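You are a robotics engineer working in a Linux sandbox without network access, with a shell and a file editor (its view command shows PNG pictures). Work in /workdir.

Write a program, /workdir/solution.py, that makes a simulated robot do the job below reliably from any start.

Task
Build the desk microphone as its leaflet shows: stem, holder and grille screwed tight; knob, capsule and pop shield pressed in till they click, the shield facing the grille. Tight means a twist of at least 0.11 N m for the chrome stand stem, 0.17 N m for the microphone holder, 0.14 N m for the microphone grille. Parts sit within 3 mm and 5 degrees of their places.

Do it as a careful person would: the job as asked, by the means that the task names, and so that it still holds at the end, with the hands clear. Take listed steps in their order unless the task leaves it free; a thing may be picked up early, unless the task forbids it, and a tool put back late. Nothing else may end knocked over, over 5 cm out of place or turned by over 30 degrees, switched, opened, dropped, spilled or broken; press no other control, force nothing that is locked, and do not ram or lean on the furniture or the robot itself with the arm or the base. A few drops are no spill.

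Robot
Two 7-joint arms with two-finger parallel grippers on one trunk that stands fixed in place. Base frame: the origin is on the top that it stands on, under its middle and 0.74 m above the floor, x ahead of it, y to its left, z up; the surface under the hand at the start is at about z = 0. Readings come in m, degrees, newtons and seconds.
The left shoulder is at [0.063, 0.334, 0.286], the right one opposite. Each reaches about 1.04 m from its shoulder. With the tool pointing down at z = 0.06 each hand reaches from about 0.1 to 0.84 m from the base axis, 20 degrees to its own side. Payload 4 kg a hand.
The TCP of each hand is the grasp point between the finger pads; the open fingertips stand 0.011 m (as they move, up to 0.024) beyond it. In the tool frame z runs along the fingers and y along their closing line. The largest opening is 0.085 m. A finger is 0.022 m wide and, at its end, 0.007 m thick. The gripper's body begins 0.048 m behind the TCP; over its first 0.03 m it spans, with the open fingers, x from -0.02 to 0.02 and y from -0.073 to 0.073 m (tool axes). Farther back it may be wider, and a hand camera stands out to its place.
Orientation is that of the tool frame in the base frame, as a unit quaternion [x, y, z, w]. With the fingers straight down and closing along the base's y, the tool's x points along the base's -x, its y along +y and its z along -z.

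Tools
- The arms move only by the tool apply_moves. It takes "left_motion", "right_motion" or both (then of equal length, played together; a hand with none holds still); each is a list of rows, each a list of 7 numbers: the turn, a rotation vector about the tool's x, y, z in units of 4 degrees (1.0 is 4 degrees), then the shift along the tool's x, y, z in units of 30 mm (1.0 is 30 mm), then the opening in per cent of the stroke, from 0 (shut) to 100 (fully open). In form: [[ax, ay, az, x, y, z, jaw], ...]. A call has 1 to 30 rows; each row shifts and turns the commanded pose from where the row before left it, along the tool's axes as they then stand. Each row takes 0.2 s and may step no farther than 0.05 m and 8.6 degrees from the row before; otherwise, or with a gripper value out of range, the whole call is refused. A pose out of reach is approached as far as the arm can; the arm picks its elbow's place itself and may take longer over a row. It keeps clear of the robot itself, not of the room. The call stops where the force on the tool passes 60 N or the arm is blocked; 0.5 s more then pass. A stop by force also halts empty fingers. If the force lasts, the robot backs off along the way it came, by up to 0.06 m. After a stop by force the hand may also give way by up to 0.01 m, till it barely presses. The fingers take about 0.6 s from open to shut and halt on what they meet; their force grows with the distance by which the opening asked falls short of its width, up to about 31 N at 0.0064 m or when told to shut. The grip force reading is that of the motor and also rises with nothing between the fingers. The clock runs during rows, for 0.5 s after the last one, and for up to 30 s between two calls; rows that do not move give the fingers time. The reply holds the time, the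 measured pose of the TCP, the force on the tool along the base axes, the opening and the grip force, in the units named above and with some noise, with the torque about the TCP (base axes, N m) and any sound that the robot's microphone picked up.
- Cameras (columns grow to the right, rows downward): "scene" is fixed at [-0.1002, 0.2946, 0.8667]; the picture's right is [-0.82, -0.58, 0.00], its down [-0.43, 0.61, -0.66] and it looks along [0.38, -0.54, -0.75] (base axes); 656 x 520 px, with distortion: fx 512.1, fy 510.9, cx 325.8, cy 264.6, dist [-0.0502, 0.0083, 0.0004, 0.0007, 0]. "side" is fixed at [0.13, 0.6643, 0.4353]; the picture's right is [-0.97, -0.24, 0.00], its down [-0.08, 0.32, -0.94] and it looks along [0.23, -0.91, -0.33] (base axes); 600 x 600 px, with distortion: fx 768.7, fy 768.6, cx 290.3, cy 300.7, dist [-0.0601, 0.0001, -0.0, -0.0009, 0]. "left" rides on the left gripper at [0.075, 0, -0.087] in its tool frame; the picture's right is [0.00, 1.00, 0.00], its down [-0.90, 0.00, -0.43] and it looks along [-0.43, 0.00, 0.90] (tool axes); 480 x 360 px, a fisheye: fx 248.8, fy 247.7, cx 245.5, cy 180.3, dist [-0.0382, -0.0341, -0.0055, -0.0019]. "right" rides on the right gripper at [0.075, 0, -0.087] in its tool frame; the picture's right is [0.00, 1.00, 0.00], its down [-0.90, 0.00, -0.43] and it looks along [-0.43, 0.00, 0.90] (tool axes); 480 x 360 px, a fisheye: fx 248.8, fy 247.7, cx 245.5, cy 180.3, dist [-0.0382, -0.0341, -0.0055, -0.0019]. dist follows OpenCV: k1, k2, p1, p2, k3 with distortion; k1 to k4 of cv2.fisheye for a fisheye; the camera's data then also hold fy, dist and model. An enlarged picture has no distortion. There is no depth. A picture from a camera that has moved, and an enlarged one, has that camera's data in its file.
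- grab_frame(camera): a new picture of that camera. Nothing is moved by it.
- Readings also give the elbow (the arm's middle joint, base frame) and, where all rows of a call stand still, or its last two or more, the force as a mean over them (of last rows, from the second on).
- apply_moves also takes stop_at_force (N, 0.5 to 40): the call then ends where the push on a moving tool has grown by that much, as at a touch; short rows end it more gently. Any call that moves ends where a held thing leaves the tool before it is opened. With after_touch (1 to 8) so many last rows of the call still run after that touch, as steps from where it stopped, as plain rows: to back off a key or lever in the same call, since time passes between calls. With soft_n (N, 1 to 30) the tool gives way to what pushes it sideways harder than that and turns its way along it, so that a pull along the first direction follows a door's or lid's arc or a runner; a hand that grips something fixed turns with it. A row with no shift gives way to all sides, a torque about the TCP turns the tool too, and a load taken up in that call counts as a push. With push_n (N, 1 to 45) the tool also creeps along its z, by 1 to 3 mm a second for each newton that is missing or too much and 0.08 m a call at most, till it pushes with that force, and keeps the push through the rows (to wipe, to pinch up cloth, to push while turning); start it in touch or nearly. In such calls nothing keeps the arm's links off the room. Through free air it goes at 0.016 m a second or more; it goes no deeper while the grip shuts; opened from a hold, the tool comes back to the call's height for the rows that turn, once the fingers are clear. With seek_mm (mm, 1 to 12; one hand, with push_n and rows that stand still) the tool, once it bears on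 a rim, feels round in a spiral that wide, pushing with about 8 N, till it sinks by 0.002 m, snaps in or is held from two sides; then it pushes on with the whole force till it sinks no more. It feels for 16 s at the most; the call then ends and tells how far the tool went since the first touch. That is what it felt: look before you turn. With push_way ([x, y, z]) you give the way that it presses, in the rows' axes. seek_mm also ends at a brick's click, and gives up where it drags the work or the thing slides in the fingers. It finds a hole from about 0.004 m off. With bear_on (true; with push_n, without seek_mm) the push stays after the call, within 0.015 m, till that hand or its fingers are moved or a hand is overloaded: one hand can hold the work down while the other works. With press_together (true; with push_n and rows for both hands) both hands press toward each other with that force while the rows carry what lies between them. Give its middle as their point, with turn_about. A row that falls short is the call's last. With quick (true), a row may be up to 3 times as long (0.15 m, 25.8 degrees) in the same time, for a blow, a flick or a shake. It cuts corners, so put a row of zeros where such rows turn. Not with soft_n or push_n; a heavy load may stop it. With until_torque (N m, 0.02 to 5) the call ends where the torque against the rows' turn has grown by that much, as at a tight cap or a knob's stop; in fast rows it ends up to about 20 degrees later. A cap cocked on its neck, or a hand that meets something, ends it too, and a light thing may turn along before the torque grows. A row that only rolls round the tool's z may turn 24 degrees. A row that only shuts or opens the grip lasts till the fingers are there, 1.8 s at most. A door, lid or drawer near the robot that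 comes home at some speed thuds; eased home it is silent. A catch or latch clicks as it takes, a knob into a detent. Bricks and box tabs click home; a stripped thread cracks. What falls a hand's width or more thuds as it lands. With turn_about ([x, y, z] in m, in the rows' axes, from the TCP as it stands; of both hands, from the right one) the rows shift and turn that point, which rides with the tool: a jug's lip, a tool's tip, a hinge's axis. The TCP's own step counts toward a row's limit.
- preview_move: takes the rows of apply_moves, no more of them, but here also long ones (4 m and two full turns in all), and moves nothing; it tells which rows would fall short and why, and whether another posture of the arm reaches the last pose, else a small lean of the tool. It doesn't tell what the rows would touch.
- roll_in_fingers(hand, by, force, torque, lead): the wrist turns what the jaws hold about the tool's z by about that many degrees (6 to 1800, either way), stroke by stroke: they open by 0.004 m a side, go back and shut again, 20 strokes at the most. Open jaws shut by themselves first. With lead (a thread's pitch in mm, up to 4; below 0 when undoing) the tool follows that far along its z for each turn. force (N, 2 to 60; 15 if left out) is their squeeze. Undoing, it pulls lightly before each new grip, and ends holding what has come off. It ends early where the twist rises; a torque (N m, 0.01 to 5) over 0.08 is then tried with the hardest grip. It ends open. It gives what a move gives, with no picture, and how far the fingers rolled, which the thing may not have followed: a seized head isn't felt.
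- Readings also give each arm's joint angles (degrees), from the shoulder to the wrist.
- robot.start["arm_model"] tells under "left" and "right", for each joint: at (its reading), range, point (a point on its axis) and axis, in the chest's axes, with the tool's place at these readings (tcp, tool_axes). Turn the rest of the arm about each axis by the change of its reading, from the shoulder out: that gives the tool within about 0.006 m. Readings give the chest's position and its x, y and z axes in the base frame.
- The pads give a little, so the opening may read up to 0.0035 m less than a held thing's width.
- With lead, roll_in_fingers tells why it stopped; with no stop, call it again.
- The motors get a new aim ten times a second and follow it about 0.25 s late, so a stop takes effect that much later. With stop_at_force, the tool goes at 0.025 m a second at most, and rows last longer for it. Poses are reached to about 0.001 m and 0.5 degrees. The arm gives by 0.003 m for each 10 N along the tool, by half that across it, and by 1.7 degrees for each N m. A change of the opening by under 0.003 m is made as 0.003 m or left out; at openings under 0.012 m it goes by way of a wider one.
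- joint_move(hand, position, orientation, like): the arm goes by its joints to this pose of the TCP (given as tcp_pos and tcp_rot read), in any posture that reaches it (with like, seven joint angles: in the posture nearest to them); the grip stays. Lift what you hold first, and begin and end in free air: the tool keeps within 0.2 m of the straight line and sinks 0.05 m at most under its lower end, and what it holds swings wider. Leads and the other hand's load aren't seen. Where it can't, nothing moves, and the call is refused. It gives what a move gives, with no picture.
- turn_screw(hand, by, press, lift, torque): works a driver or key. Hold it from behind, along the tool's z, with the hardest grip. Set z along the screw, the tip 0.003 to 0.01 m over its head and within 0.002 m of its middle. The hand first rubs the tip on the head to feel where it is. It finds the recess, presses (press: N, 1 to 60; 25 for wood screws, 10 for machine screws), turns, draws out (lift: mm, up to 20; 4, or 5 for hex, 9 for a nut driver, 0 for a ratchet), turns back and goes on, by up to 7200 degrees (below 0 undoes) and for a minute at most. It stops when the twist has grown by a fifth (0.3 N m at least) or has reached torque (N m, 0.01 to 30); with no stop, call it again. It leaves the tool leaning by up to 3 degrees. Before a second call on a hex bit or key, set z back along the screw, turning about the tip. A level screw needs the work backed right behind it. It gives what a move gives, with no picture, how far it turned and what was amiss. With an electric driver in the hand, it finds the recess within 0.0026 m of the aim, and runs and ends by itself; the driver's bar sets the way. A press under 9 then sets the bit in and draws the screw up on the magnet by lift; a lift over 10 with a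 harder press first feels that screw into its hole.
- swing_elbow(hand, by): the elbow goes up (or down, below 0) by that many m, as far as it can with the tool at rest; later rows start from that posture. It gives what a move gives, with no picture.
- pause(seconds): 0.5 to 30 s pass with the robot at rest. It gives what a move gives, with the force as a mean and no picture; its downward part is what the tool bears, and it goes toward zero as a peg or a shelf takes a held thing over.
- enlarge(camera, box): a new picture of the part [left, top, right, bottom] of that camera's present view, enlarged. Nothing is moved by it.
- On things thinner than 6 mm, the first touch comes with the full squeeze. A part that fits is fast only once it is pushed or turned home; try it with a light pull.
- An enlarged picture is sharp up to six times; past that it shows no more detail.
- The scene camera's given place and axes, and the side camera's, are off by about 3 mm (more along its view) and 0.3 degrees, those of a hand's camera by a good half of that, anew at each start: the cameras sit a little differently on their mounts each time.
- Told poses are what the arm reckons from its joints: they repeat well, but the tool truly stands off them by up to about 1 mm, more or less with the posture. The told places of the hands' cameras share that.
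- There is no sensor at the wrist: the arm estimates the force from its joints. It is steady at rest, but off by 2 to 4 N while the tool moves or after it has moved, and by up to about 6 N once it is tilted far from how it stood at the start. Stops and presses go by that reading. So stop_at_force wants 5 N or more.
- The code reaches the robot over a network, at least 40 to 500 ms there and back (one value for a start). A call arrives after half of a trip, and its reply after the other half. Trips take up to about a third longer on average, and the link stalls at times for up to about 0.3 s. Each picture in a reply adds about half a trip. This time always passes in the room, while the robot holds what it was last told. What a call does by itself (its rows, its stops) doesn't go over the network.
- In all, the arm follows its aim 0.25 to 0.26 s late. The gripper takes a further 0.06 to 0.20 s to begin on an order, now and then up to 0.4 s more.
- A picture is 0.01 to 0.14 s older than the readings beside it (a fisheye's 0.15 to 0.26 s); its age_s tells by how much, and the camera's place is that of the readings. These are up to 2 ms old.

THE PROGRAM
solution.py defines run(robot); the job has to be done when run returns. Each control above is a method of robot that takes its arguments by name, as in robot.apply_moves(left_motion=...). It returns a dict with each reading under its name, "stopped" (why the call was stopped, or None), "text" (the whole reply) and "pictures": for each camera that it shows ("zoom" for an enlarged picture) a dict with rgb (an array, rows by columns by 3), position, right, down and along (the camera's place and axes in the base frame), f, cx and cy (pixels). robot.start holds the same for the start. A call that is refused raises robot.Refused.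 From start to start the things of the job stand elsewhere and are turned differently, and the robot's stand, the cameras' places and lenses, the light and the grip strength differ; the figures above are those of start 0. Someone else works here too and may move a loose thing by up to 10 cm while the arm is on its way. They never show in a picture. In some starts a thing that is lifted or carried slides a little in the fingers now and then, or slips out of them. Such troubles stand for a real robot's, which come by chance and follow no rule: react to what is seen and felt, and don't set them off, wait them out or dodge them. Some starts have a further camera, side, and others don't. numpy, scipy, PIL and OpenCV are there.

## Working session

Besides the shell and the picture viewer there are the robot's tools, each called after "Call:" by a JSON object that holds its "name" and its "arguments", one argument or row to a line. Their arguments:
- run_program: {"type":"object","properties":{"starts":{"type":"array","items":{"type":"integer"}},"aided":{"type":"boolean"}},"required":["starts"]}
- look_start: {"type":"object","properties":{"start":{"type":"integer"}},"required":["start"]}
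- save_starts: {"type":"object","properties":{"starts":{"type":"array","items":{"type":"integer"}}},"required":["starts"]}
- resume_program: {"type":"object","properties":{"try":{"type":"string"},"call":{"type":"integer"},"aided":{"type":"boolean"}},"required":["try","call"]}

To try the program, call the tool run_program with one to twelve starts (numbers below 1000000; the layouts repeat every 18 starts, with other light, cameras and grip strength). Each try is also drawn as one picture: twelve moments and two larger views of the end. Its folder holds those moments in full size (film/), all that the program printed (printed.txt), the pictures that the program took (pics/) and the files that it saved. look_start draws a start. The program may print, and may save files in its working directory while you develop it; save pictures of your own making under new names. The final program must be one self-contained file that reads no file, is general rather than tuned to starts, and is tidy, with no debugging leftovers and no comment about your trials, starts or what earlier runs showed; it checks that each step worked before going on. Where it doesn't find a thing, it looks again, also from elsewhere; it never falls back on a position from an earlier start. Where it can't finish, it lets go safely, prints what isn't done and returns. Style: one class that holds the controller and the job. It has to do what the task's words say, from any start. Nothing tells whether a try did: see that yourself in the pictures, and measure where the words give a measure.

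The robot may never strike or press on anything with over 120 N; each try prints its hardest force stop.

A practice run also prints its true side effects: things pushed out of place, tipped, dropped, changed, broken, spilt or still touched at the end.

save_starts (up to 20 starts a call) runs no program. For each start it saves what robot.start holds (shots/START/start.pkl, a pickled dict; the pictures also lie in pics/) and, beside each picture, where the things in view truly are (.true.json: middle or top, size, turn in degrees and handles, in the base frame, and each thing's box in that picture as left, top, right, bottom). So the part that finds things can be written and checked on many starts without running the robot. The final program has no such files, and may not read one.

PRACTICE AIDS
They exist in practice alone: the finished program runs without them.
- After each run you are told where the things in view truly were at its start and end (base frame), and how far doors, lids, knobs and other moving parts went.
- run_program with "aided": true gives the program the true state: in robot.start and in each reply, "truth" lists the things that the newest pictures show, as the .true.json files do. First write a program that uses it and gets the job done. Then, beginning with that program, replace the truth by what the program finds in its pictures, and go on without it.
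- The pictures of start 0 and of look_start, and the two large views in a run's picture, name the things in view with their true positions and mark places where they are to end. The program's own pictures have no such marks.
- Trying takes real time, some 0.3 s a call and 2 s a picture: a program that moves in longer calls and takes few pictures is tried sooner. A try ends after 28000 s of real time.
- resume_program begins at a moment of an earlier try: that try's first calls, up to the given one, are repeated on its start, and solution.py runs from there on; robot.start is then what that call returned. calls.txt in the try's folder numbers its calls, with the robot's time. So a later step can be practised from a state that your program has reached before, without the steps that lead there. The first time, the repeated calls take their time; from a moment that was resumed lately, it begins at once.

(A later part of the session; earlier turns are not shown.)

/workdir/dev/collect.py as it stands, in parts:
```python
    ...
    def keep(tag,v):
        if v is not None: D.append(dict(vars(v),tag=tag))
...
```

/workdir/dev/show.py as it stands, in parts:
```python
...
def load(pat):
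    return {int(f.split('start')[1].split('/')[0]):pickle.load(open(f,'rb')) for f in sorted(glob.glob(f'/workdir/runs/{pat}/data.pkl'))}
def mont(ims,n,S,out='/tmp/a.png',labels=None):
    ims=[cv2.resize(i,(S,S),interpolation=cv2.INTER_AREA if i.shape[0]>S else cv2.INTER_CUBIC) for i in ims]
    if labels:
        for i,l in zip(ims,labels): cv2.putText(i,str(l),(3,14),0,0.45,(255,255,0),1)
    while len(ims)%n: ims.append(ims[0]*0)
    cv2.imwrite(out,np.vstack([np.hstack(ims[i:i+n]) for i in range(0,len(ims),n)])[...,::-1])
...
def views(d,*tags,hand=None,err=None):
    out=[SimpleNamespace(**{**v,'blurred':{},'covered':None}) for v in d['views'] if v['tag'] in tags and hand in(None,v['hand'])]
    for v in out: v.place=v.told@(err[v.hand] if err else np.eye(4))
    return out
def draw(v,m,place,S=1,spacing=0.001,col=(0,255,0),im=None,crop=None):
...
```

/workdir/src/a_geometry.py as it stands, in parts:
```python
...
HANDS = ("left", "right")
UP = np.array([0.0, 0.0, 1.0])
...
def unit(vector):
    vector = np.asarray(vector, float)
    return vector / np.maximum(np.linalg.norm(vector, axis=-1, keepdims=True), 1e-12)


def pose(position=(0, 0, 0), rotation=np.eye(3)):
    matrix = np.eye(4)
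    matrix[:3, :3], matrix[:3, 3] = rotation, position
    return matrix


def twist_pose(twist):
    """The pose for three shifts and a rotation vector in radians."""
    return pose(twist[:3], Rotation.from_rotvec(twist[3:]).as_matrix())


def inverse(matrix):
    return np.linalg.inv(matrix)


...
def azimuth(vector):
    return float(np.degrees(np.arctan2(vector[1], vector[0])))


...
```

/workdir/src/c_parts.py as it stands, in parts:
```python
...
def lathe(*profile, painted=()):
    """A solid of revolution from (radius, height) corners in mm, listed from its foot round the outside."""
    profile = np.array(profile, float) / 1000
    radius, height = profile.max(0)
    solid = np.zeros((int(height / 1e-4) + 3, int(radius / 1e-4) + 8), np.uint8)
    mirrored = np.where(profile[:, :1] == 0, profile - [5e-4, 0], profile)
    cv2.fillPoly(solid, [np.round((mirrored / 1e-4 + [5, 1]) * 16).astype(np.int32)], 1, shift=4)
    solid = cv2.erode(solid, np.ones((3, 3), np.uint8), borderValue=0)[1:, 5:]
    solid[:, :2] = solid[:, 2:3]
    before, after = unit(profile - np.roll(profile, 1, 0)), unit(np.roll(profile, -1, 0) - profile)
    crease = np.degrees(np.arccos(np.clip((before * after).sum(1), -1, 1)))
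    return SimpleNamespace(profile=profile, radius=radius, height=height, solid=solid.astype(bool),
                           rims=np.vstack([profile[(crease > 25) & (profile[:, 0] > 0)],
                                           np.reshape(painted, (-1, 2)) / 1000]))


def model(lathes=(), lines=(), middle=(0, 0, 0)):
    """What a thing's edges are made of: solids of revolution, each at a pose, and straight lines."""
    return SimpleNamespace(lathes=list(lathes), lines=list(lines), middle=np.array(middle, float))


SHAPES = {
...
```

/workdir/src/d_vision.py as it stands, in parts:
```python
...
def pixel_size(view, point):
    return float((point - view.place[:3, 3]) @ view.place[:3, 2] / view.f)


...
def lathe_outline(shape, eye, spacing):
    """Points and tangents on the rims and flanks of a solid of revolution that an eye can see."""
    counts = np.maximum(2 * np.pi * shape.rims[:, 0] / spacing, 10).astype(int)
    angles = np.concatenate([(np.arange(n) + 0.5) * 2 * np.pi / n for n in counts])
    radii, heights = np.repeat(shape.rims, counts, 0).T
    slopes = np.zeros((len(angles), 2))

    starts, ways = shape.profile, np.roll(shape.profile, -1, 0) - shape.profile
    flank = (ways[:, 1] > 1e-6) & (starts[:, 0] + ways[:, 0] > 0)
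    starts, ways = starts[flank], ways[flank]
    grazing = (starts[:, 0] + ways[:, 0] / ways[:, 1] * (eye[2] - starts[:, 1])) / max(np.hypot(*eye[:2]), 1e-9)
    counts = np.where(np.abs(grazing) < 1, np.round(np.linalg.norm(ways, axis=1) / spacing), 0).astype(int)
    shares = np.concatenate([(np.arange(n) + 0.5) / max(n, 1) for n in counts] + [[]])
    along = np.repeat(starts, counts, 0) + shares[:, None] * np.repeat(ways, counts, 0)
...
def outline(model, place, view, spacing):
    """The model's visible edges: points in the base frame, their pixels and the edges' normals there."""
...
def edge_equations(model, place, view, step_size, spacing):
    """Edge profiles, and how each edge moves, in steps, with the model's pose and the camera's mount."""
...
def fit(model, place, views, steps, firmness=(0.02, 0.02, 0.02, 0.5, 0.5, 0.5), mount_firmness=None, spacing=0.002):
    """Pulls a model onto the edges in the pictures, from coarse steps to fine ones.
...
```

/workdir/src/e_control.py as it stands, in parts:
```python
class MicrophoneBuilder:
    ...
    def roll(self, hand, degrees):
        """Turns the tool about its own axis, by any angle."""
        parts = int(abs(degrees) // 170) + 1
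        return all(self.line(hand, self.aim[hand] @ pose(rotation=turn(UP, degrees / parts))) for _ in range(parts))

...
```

View /tmp/a.png

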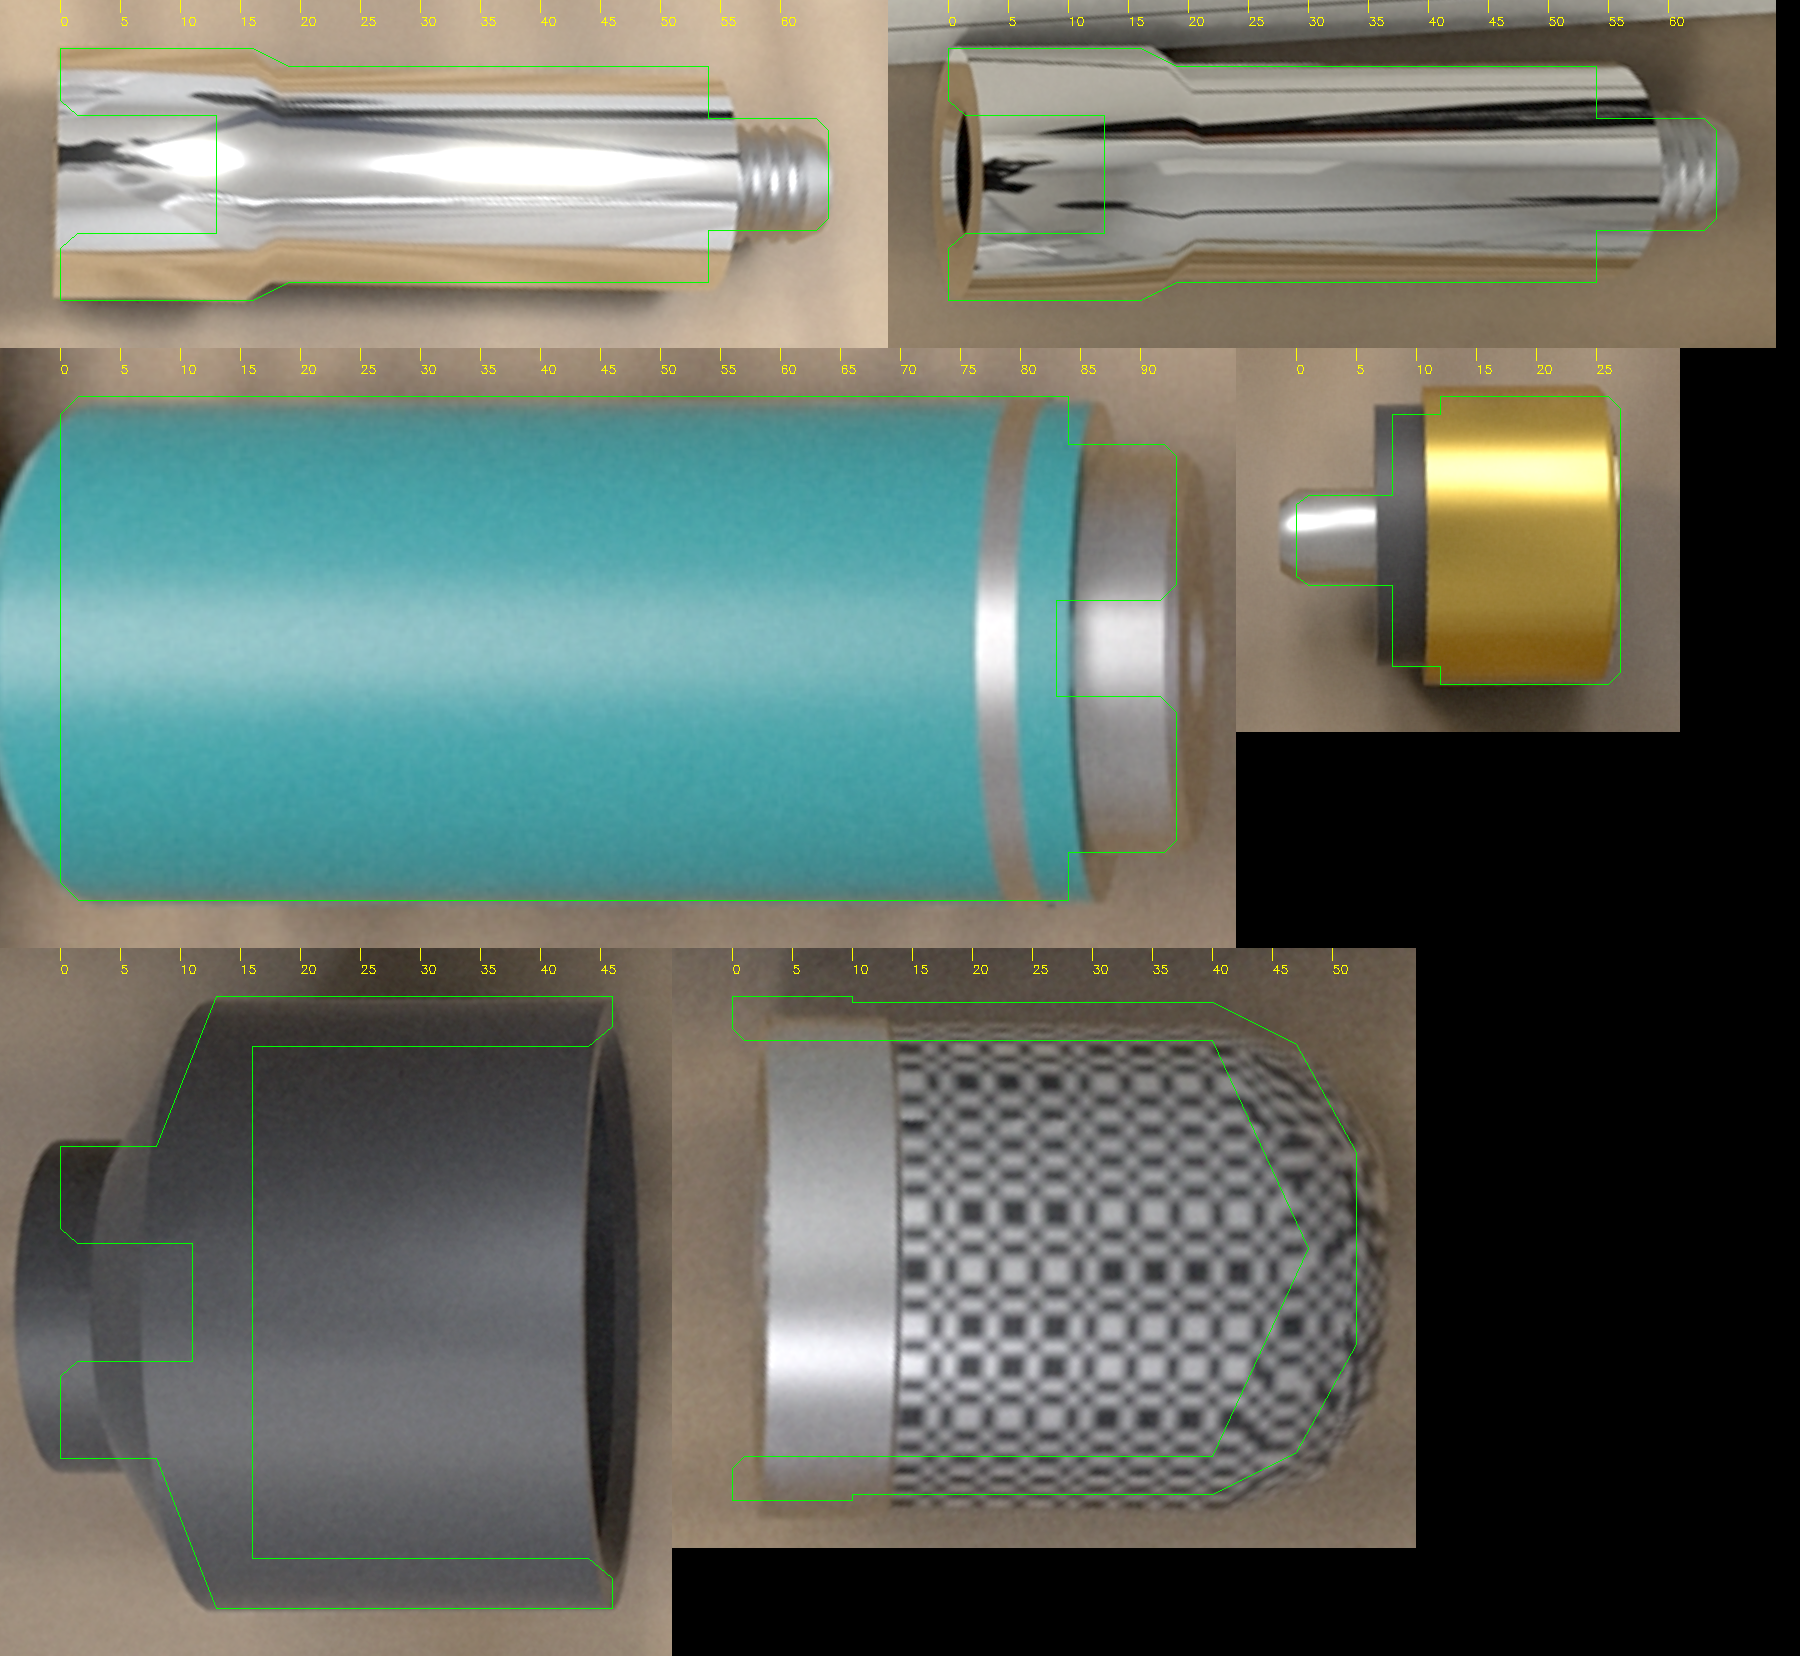

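```bash
cd /workdir && cat > dev/ba.py <<'E'
# joint shape + pose (+ mount) adjustment, development only
import sys; sys.path.insert(0,'/workdir/dev')
from show import *
from scipy.spatial import cKDTree
def shape_moves(make,par,keys,place,v,step_size,spacing,cache):
    m=cache['m']; P,u,n=outline(m,place,v,spacing); step=max(step_size/pixel_size(v,place[:3,3]),0.8)
    J=np.zeros((len(P),len(keys)))
    if not len(P): return J
    for i,k in enumerate(keys):
        P2,u2,n2=outline(cache[k],place,v,0.0004)
        d,j=cKDTree(P2).query(P); P0,u0,_=cache.setdefault(('b',id(v)),None) or outline(m,place,v,0.0004)
        cache[('b',id(v))]=(P0,u0,_); d0,j0=cKDTree(P0).query(P)
        J[:,i]=np.where((d<0.00035)&(d0<0.00035),((u2[j]-u0[j0])*n).sum(1)/step/0.1,0)
    return J
def adjust(make,par,keys,inst,steps,pose_sd,mount_sd=None,view_sd=0.0004,par_sd=1.0,spacing=0.0015):
    """inst: list of dict(place, views)"""
    offs=np.arange(-8,9); tot=np.zeros(len(keys))
    for I in inst: I['tot']=np.zeros(12+3*len(I['views']))
    for st in steps:
        cache={'m':make(par)}
        for k in keys: cache[k]=make({**par,k:par[k]+0.1})
        m=cache['m']; E=[]
        for I in inst:
            nv=len(I['views']); pr=[];mv=[]
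            for a,v in enumerate(I['views']):
                p,M=edge_equations(m,I['place'],v,st,spacing); X=np.zeros((len(p),3*nv)); X[:,3*a:3*a+3]=M[:,6:9]
                pr.append(p); mv.append(np.hstack([shape_moves(make,par,keys,I['place'],v,st,spacing,cache),M,X]))
            pr=np.vstack(pr); E.append((np.minimum(pr,0.08+0.3*pr)**3,np.vstack(mv),1/np.array([*I.get('sd',pose_sd),*(mount_sd or [1e-7]*6)]+[view_sd]*3*nv)**2))
        K=len(keys); dk=np.zeros(K); dl=[np.zeros(len(e[2])) for e in E]
        for win in (3.5,2.5,1.8,1.4,1.2,1.2):
            S=np.eye(K)/par_sd**2; b=-tot/par_sd**2; keep=[]
            for (s,M,prior),d,I in zip(E,dl,inst):
                ex=M@np.r_[dk,d]; L=s*np.exp(-0.5*((offs-ex[:,None])/win)**2); mass=L.sum(1)+1e-18; at=L@offs/mass
                w=mass/(mass+0.03**3+0.1*s.sum(1))/(1+((at-ex)/win)**2)
                H=M.T@(M*w[:,None]); g=M.T@(w*at); Hl=H[K:,K:]+np.diag(prior); gl=g[K:]-prior*I['tot']
                A=np.linalg.solve(Hl,np.c_[H[K:,:K],gl]); S+=H[:K,:K]-H[:K,K:]@A[:,:K]; b+=g[:K]-H[:K,K:]@A[:,K]; keep.append(A)
            dk=np.linalg.solve(S,b); dl=[A[:,K]-A[:,:K]@dk for A in keep]
        tot+=dk; par={**par,**{k:par[k]+x for k,x in zip(keys,dk)}}
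        for I,d in zip(inst,dl):
            I['tot']+=d; mid=pose(m.middle); I['place']=I['place']@mid@twist_pose(d[:6])@inverse(mid)
            for a,v in enumerate(I['views']): v.place=v.place@twist_pose(d[6:12]+np.r_[d[12+3*a:15+3*a],0,0,0]); v.covered=None
    sd=np.sqrt(np.diag(np.linalg.inv(S)))
    print(' '.join(f'{k}={par[k]:.2f}±{s:.2f}' for k,s in zip(keys,sd)))
    return par
E
cat > /tmp/t4.py <<'E'
import sys; sys.path.insert(0,'/workdir/dev')
from ba import *
D=load('007*')
def make(p):
    t=p['top']; U=np.array([0,0,t/1000])
    return model([(lathe((0,0),(p['R'],0),(p['R'],t-p['ch']),(p['R']-p['cr'],t),(0,t)),pose()),
      (lathe((0,0),(p['sr'],0),(p['sr'],p['sh']-1),(p['st'],p['sh']),(0,p['sh'])),pose(U)),
      (lathe((0,0),(p['kr'],0),(p['kr'],p['kh']-1),(p['kt'],p['kh']),(0,p['kh'])),pose(U+[p['kx']/1000,p['ky']/1000,0])),
      (lathe((0,0),(p['hr'],0),(p['hr'],0.01),(0,0.01)),pose(U+[p['hx']/1000,0,-p['hd']/1000])),
      (lathe((0,0),(p['hR'],0),(p['hR'],0.01),(0,0.01)),pose(U+[p['hx']/1000,0,0]))],middle=(0,0,0.018))
par=dict(top=19,R=80,ch=2,cr=2,sr=4.8,sh=12,st=4,kr=3,kh=13,kt=2.3,kx=-37,ky=-53,hr=4.2,hR=5.7,hx=-61.5,hd=1.5)
inst=[]
for s,d in D.items():
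    c=np.array(d['truth']['base']['centre'])
    for h in HANDS:
        V=views(d,'base','stud',hand=h)
        P=fit(make(par),pose(c*[1,1,0]+0.012*UP),V,[0.001,0.0005,0.0003],(0.003,0.003,1e-5,0.001,0.001,0.05),(0.002,)*3+(0.004,)*3)
        inst.append(dict(place=P,views=V,s=s,h=h,c=c))
keys=[k for k in par if k not in('top','R')]
par=adjust(make,par,keys,inst,[0.0003,0.0002,0.00015],(0.003,0.003,1e-5,0.001,0.001,0.05),(0.002,)*3+(0.004,)*3,spacing=0.002)
for I in inst:
    e=np.mean([(inverse(v.told)@v.place)[:3,3] for v in I['views']],0); I['dz']=np.mean([(v.place-v.told)[2,3] for v in I['views']])
    print(I['s'],I['h'],(I['place'][:3,3]-I['c'])[:2]*1000,round(azimuth(I['place'][:3,0]),2),e*1000,round(I['dz']*1000,2))
print(np.mean([I['dz'] for I in inst]))
I=inst[3]; m=make(par)
mont([draw(I['views'][0],m,I['place'],2,0.003),draw(I['views'][1],m,I['place'],2,0.0015)],2,900)
E
time python3 /tmp/t4.py
```

```text
ch=2.00±1.00 cr=1.33±0.16 sr=4.12±0.01 sh=14.64±0.06 st=3.95±0.01 kr=2.73±0.03 kh=12.90±0.06 kt=2.77±0.01 kx=-39.47±0.08 ky=-51.53±0.10 hr=4.59±0.01 hR=4.57±0.01 hx=-61.74±0.12 hd=-0.35±0.03
0 left [0.366 0.758] -0.11 [1.    1.201 1.084] -0.47
0 right [-0.244  0.056] 0.09 [-0.056  0.254  2.815] -2.43
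1 left [1.385 0.431] -0.05 [-0.873  1.814  1.405] -0.49
1 right [-0.078  0.29 ] -0.09 [-1.253 -0.314  4.445] -4.15
10 left [-0.097  0.403] 0.11 [ 1.413 -0.298  2.078] -2.0
10 right [ 0.649 -0.255] -0.08 [-0.3    1.703  3.793] -2.69
2 left [-1.576 -0.499] 0.02 [0.378 0.789 1.958] -1.43
2 right [-0.874 -0.419] -0.09 [1.973 0.205 4.502] -3.97
4 left [-1.6    0.583] 0.25 [0.297 1.046 2.051] -1.4
4 right [-1.863  0.034] 0.0 [0.053 0.683 1.425] -0.99
7 left [ 0.347 -1.09 ] -0.05 [0.152 2.989 2.604] -1.06
7 right [-0.384 -0.04 ] 0.25 [0.509 0.197 1.317] -1.1
-0.0018481488556062829
real	0m18.796s
user	0m18.155s
sys	0m1.164s
```

View /tmp/a.png

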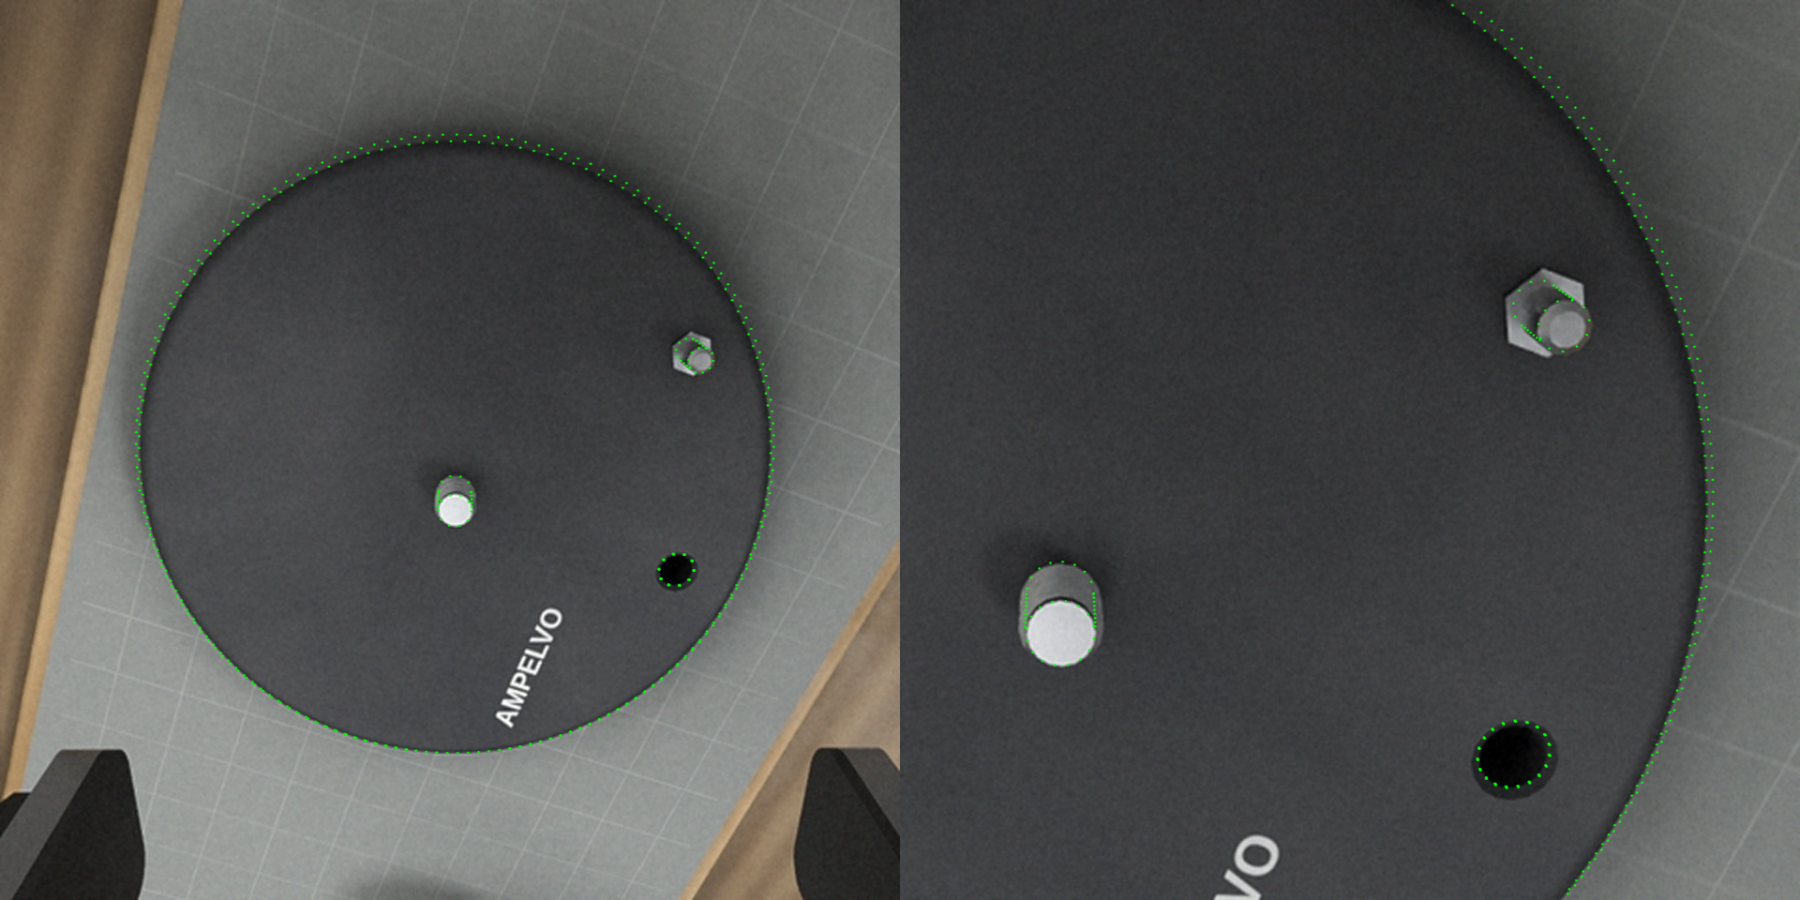

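```bash
cd /workdir && python3 -c "
import sys; sys.path.insert(0,'dev')
from show import *
ims=[np.clip((cv2.imread(f'runs/004_start10/{n}.png')[...,::-1]/255.)**0.6*290,0,255).astype(np.uint8) for n in ('base_a','base_b','stud_a','shaft_a','knob_35','holder_30')]
mont(ims,3,600)
p=pickle.load(open('runs/004_start10/base_a.pkl','rb')); print(type(p), {k:(v if np.size(v)<10 else '..') for k,v in p.items()} if isinstance(p,dict) else '')
import json
print([t for t in json.load(open('shots/10/pics/000_scene.true.json')) if 'base' in t['name'] or 'board' in t['name']] )
"; ls shots/10 shots/10/pics
```

```text
<class 'dict'> {'position': array([ 0.198, -0.15 ,  0.208]), 'right': array([ 0.002,  1.   , -0.001]), 'down': array([ 0.902, -0.001,  0.431]), 'along': array([ 0.431, -0.001, -0.902]), 'f': 375.9, 'cx': 241.0, 'cy': 239.3, 'age_s': 0.163, 'rgb': '..', 'st': {'stopped': None, 'text': '1.51 times; it has an f, cx and cy of its own', 'time': 7.2, 'left_tcp_pos': [0.2736, -0.1502, 0.121], 'left_tcp_rot': [0.001, 1.0, 0.001, 0.0], 'left_ft_force': [-1.8, 0.0, 1.8], 'left_moment': [0.16, -0.29, 0.03], 'left_gripper_width': 0.0852, 'left_grasp_force': 0.1, 'left_joint angles': [54.0, 41.5, -20.4, 84.7, 16.1, 56.7, 101.5], 'left_elbow': [0.2278, 0.1089, 0.602], 'right_tcp_pos': [0.3003, -0.6001, 0.4003], 'right_tcp_rot': [0.0, 1.0, -0.001, 0.0], 'right_ft_force': [1.0, 0.2, -0.3], 'right_moment': [0.1, 0.14, 0.05], 'right_gripper_width': 0.0852, 'right_grasp_force': 0.1, 'right_joint angles': [-35.6, 6.1, 14.9, 83.0, -1.6, 91.0, -129.6], 'right_elbow': [0.0948, -0.362, 0.7039], 'chest position': [-0.0002, -0.0, 0.2857], 'chest axes': [[1.0, 0.0, 0.0], [0.0, 1.0, 0.0], [0.0, 0.0, 1.0]], 'truth': [{'name': 'teal microphone body', 'centre': [0.256, -0.014, 0.059], 'size': [0.042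, 0.042, 0.093], 'yaw': -11.0, 'tilt': 0, 'foot_top_z': [0.012, 0.105]}, {'name': 'orange channel ring', 'centre': [0.076, -0.217, 0.006], 'size': [0.056, 0.056, 0.012], 'yaw': -175.0, 'tilt': 0, 'foot_top_z': [0.0, 0.012]}, {'name': 'chrome stand stem', 'centre': [0.421, -0.264, 0.01], 'size': [0.021, 0.021, 0.064], 'yaw': 171.0, 'tilt': 91, 'foot_top_z': [-0.004, 0.023]}, {'name': 'microphone holder', 'centre': [0.126, 0.076, 0.023], 'size': [0.051, 0.051, 0.046], 'yaw': -115.0, 'tilt': 0, 'foot_top_z': [0.0, 0.046]}, {'name': 'gold capsule', 'centre': [0.178, -0.428, 0.026], 'size': [0.025, 0.024, 0.027], 'yaw': 53.0, 'tilt': 0, 'foot_top_z': [0.012, 0.039]}, {'name': 'microphone grille', 'centre': [0.171, -0.329, 0.033], 'size': [0.042, 0.042, 0.052], 'yaw': 58.0, 'tilt': 89, 'foot_top_z': [0.007, 0.059]}, {'name': 'orange gain knob', 'centre': [0.266, -0.48, 0.009], 'size': [0.022, 0.022, 0.017], 'yaw': 97.0, 'tilt': 180, 'foot_top_z': [0.0, 0.017]}, {'name': 'pop shield', 'centre': [0.327, -0.382, 0.129], 'size': [0.072, 0.015, 0.234], 'yaw': -90.0, 'tilt': 2, 'foot_top_z': [0.011, 0.247]}, {'name': 'microphone base', 'centre': [0.285, -0.15, 0.028], 'size': [0.16, 0.16, 0.032], 'yaw': -90.0, 'tilt': 0, 'foot_top_z': [0.012, 0.044]}, {'name': 'microphone board', 'centre': [0.27, -0.15, 0.013], 'size': [0.6, 0.23, 0.026], 'yaw': -90.0, 'tilt': 0, 'foot_top_z': [0.0, 0.026]}, {'name': 'microphone leaflet', 'centre': [0.53, -0.168, 0.133], 'size': [0.42, 0.193, 0.265], 'yaw': -91.0, 'tilt': 0, 'foot_top_z': [0.0, 0.265]}], '4.91 times; it has an f, cx and cy of its own': '', '2.70 times; it has an f, cx and cy of its own': '', '4.21 times; it has an f, cx and cy of its own': '', 'taken': '', '1.51 times; it has an f, cx and cy of its own': ''}}
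shots/10:
pics
start.pkl

shots/10/pics:
000_left.json
000_left.png
000_left.true.json
000_right.json
000_right.png
000_right.true.json
000_scene.json
000_scene.png
000_scene.true.json
000_side.json
000_side.png
000_side.true.jsonTraceback (most recent call last):
  File "<string>", line 8, in <module>
    print([t for t in json.load(open('shots/10/pics/000_scene.true.json')) if 'base' in t['name'] or 'board' in t['name']] )
                                                                                        ~^^^^^^^^
TypeError: string indices must be integers, not 'str'
```

View /tmp/a.png

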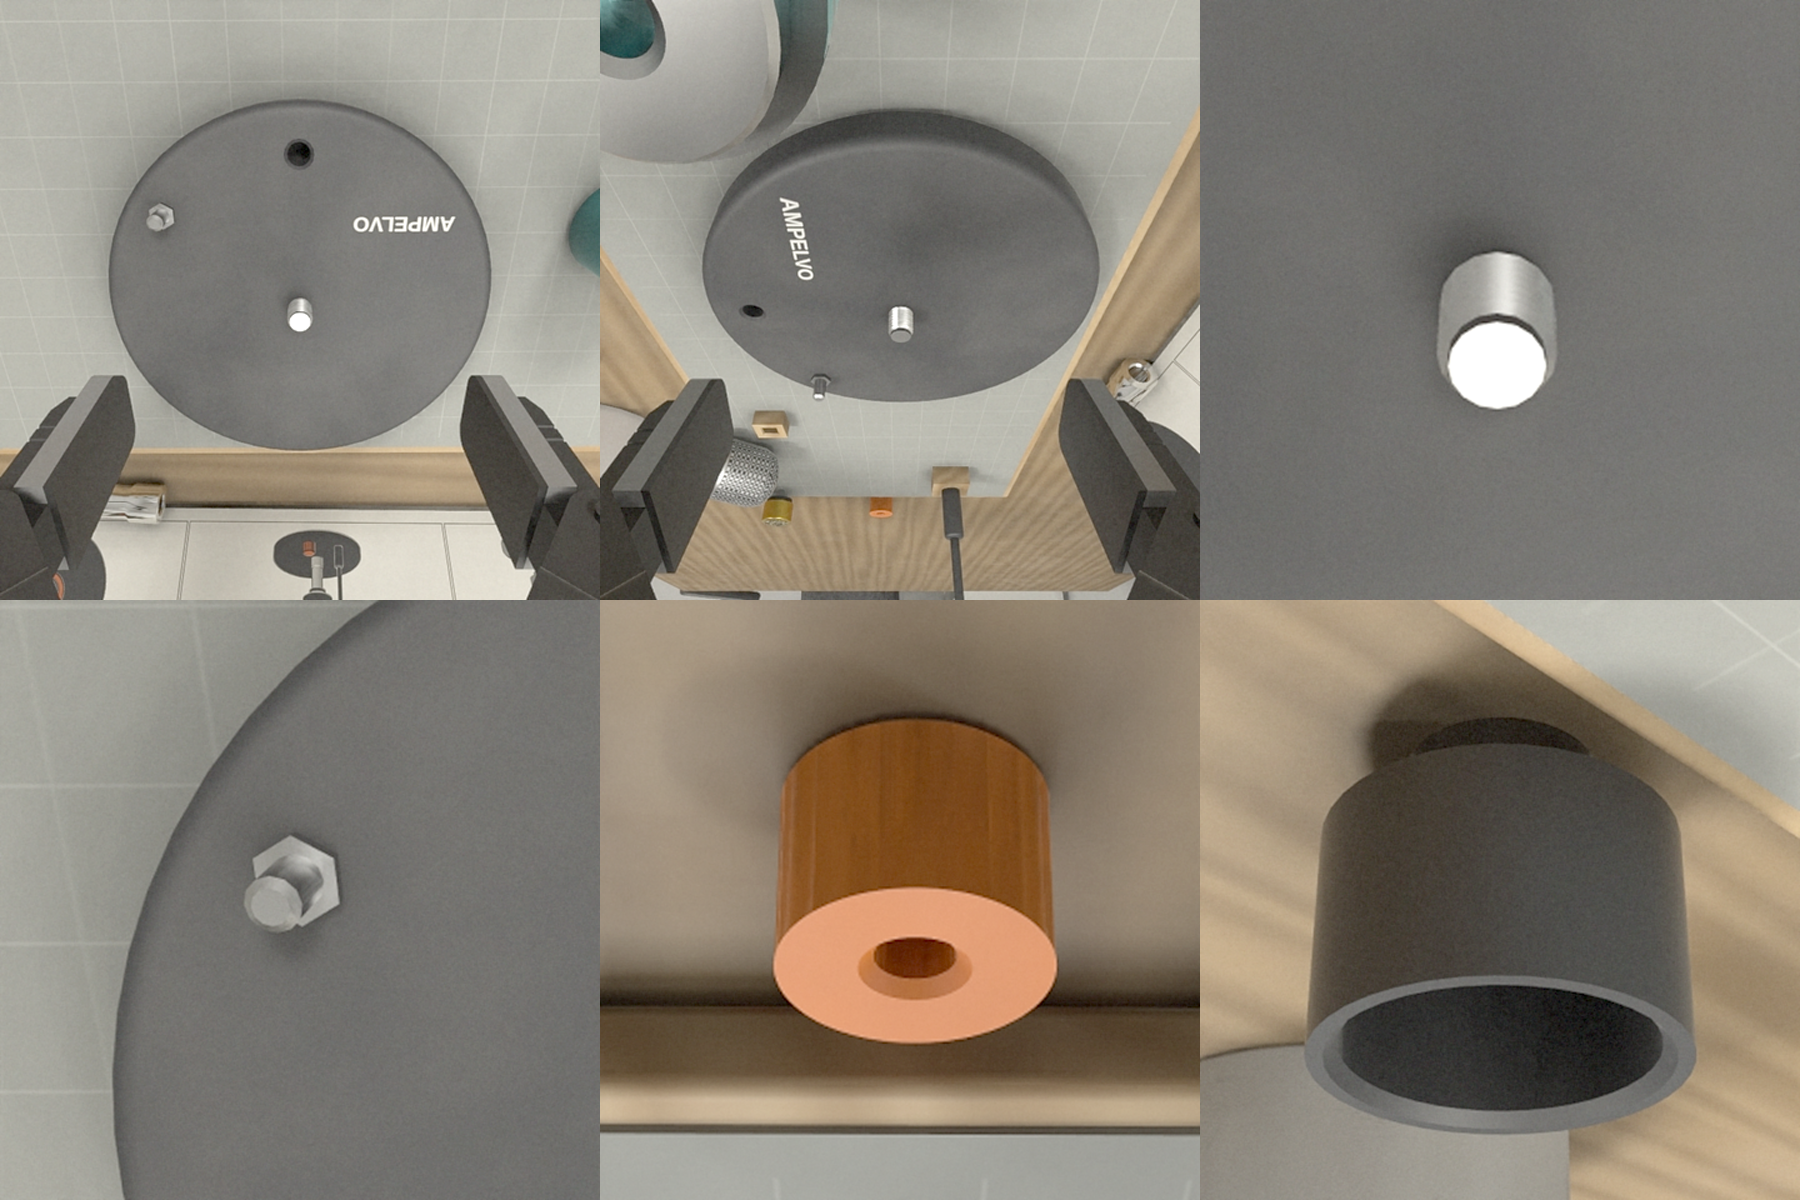

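```bash
cd /workdir && python3 - <<'E'
import re
s=open('src/c_parts.py').read()
old=s[s.index("    before, after = unit(profile"):s.index("def model(")]
new='''    before, after = unit(profile - np.roll(profile, 1, 0)), unit(np.roll(profile, -1, 0) - profile)
    rims = np.column_stack([profile, before, after])[profile[:, 0] > 0]
    rims = np.vstack([rims] + [[r / 1000, z / 1000, 1, 0, 0, 1] for r, z in painted])
    return SimpleNamespace(profile=profile, radius=radius, height=height, solid=solid.astype(bool), rims=rims)


def rounded(radius, height, fillet):
    """The corners of a rounded upper edge."""
    return [(radius - fillet * (1 - np.cos(a)), height - fillet * (1 - np.sin(a))) for a in np.radians(np.linspace(0, 90, 6))]


'''
s=s.replace(old,new); open('src/c_parts.py','w').write(s)
s=open('src/d_vision.py').read()
old='''    radii, heights = np.repeat(shape.rims, counts, 0).T
'''
new='''    rims = np.repeat(shape.rims, counts, 0)
    outward, upward = eye[0] * np.cos(angles) + eye[1] * np.sin(angles) - rims[:, 0], eye[2] - rims[:, 1]
    turns_away = (rims[:, 3] * outward > rims[:, 2] * upward) != (rims[:, 5] * outward > rims[:, 4] * upward)
    shown = turns_away | ((rims[:, 2:4] * rims[:, 4:]).sum(1) < np.cos(np.radians(25)))
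    angles, radii, heights = angles[shown], rims[shown, 0], rims[shown, 1]
'''
s=s.replace(old,new); open('src/d_vision.py','w').write(s)
E
cat > /tmp/t4.py <<'E'
import sys; sys.path.insert(0,'/workdir/dev')
from ba import *
D=load('007*')
def make(p):
    t=p['top']; U=np.array([0,0,t/1000])
    return model([(lathe((0,0),(p['R'],0),*rounded(p['R'],t,p['f']),(0,t)),pose()),
      (lathe((0,0),(p['sr'],0),(p['sr'],p['sh']-0.8),(p['st'],p['sh']),(0,p['sh'])),pose(U)),
      (lathe((0,0),(p['kr'],0),(p['kr'],p['kh']-1),(p['kt'],p['kh']),(0,p['kh'])),pose(U+[p['kx']/1000,p['ky']/1000,0])),
      (lathe((0,0),(p['hr'],0),(p['hr'],0.01),(0,0.01)),pose(U+[p['hx']/1000,0,-p['hd']/1000])),
      (lathe((0,0),(p['hR'],0),(p['hR'],0.01),(0,0.01)),pose(U+[p['hx']/1000,0,0]))],middle=(0,0,0.018))
par=dict(top=19,R=79.9,f=3,sr=4.8,sh=13,st=4,kr=3,kh=12,kt=2.1,kx=-39.5,ky=-51.5,hr=4.4,hR=5.7,hx=-61.8,hd=1.2)
inst=[]
for s,d in D.items():
    c=np.array(d['truth']['base']['centre'])
    for h in HANDS:
        V=views(d,'base','stud',hand=h)
        P=fit(make(par),pose(c*[1,1,0]+0.012*UP),V,[0.001,0.0005,0.0003],(0.003,0.003,1e-5,0.001,0.001,0.05),(0.002,)*3+(0.004,)*3)
        inst.append(dict(place=P,views=V,s=s,h=h,c=c))
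keys=[k for k in par if k not in('top','R')]
par=adjust(make,par,keys,inst,[0.0002,0.00012,0.00012],(0.003,0.003,1e-5,0.001,0.001,0.05),(0.002,)*3+(0.004,)*3,spacing=0.0012,par_sd=0.5)
for I in inst:
    e=np.mean([(inverse(v.told)@v.place)[:3,3] for v in I['views']],0); I['dz']=np.mean([(v.place-v.told)[2,3] for v in I['views']])
    print(I['s'],I['h'],(I['place'][:3,3]-I['c'])[:2]*1000,round(azimuth(I['place'][:3,0]),2),e*1000,round(I['dz']*1000,2))
print(np.mean([I['dz'] for I in inst]))
I=inst[3]; m=make(par)
mont([draw(I['views'][1],m,I['place'],2,0.0015)],1,900)
E
time python3 /tmp/t4.py
```

```text
f=4.27±0.04 sr=4.19±0.01 sh=11.91±0.04 st=4.00±0.01 kr=3.69±0.03 kh=10.44±0.04 kt=2.82±0.01 kx=-39.94±0.02 ky=-52.06±0.02 hr=4.34±0.00 hR=5.38±0.00 hx=-62.02±0.01 hd=1.67±0.02
0 left [0.4   0.728] -0.07 [0.638 0.004 0.398] -0.36
0 right [-0.279  0.041] 0.1 [-0.083 -0.784  2.108] -2.24
1 left [1.444 0.441] 0.11 [-0.904  0.562  0.763] -0.45
1 right [-0.073  0.228] -0.03 [-1.322 -0.909  3.798] -3.82
10 left [-0.078  0.363] 0.08 [ 1.261 -1.267  1.424] -1.83
10 right [ 0.647 -0.27 ] -0.1 [-0.31   0.654  3.125] -2.54
2 left [-1.543 -0.491] 0.04 [ 0.312 -0.537  1.325] -1.43
2 right [-0.927 -0.448] -0.04 [ 1.989 -0.771  3.797] -3.75
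4 left [-1.605  0.528] 0.21 [0.056 0.023 1.372] -1.23
4 right [-1.864  0.027] 0.09 [-0.141 -0.246  0.803] -0.83
7 left [ 0.384 -1.115] -0.02 [0.182 1.562 1.915] -1.05
7 right [-0.398 -0.068] 0.3 [ 0.316 -0.692  0.619] -0.86
-0.0016986911620867412
real	0m18.859s
user	0m18.932s
sys	0m0.557s
```

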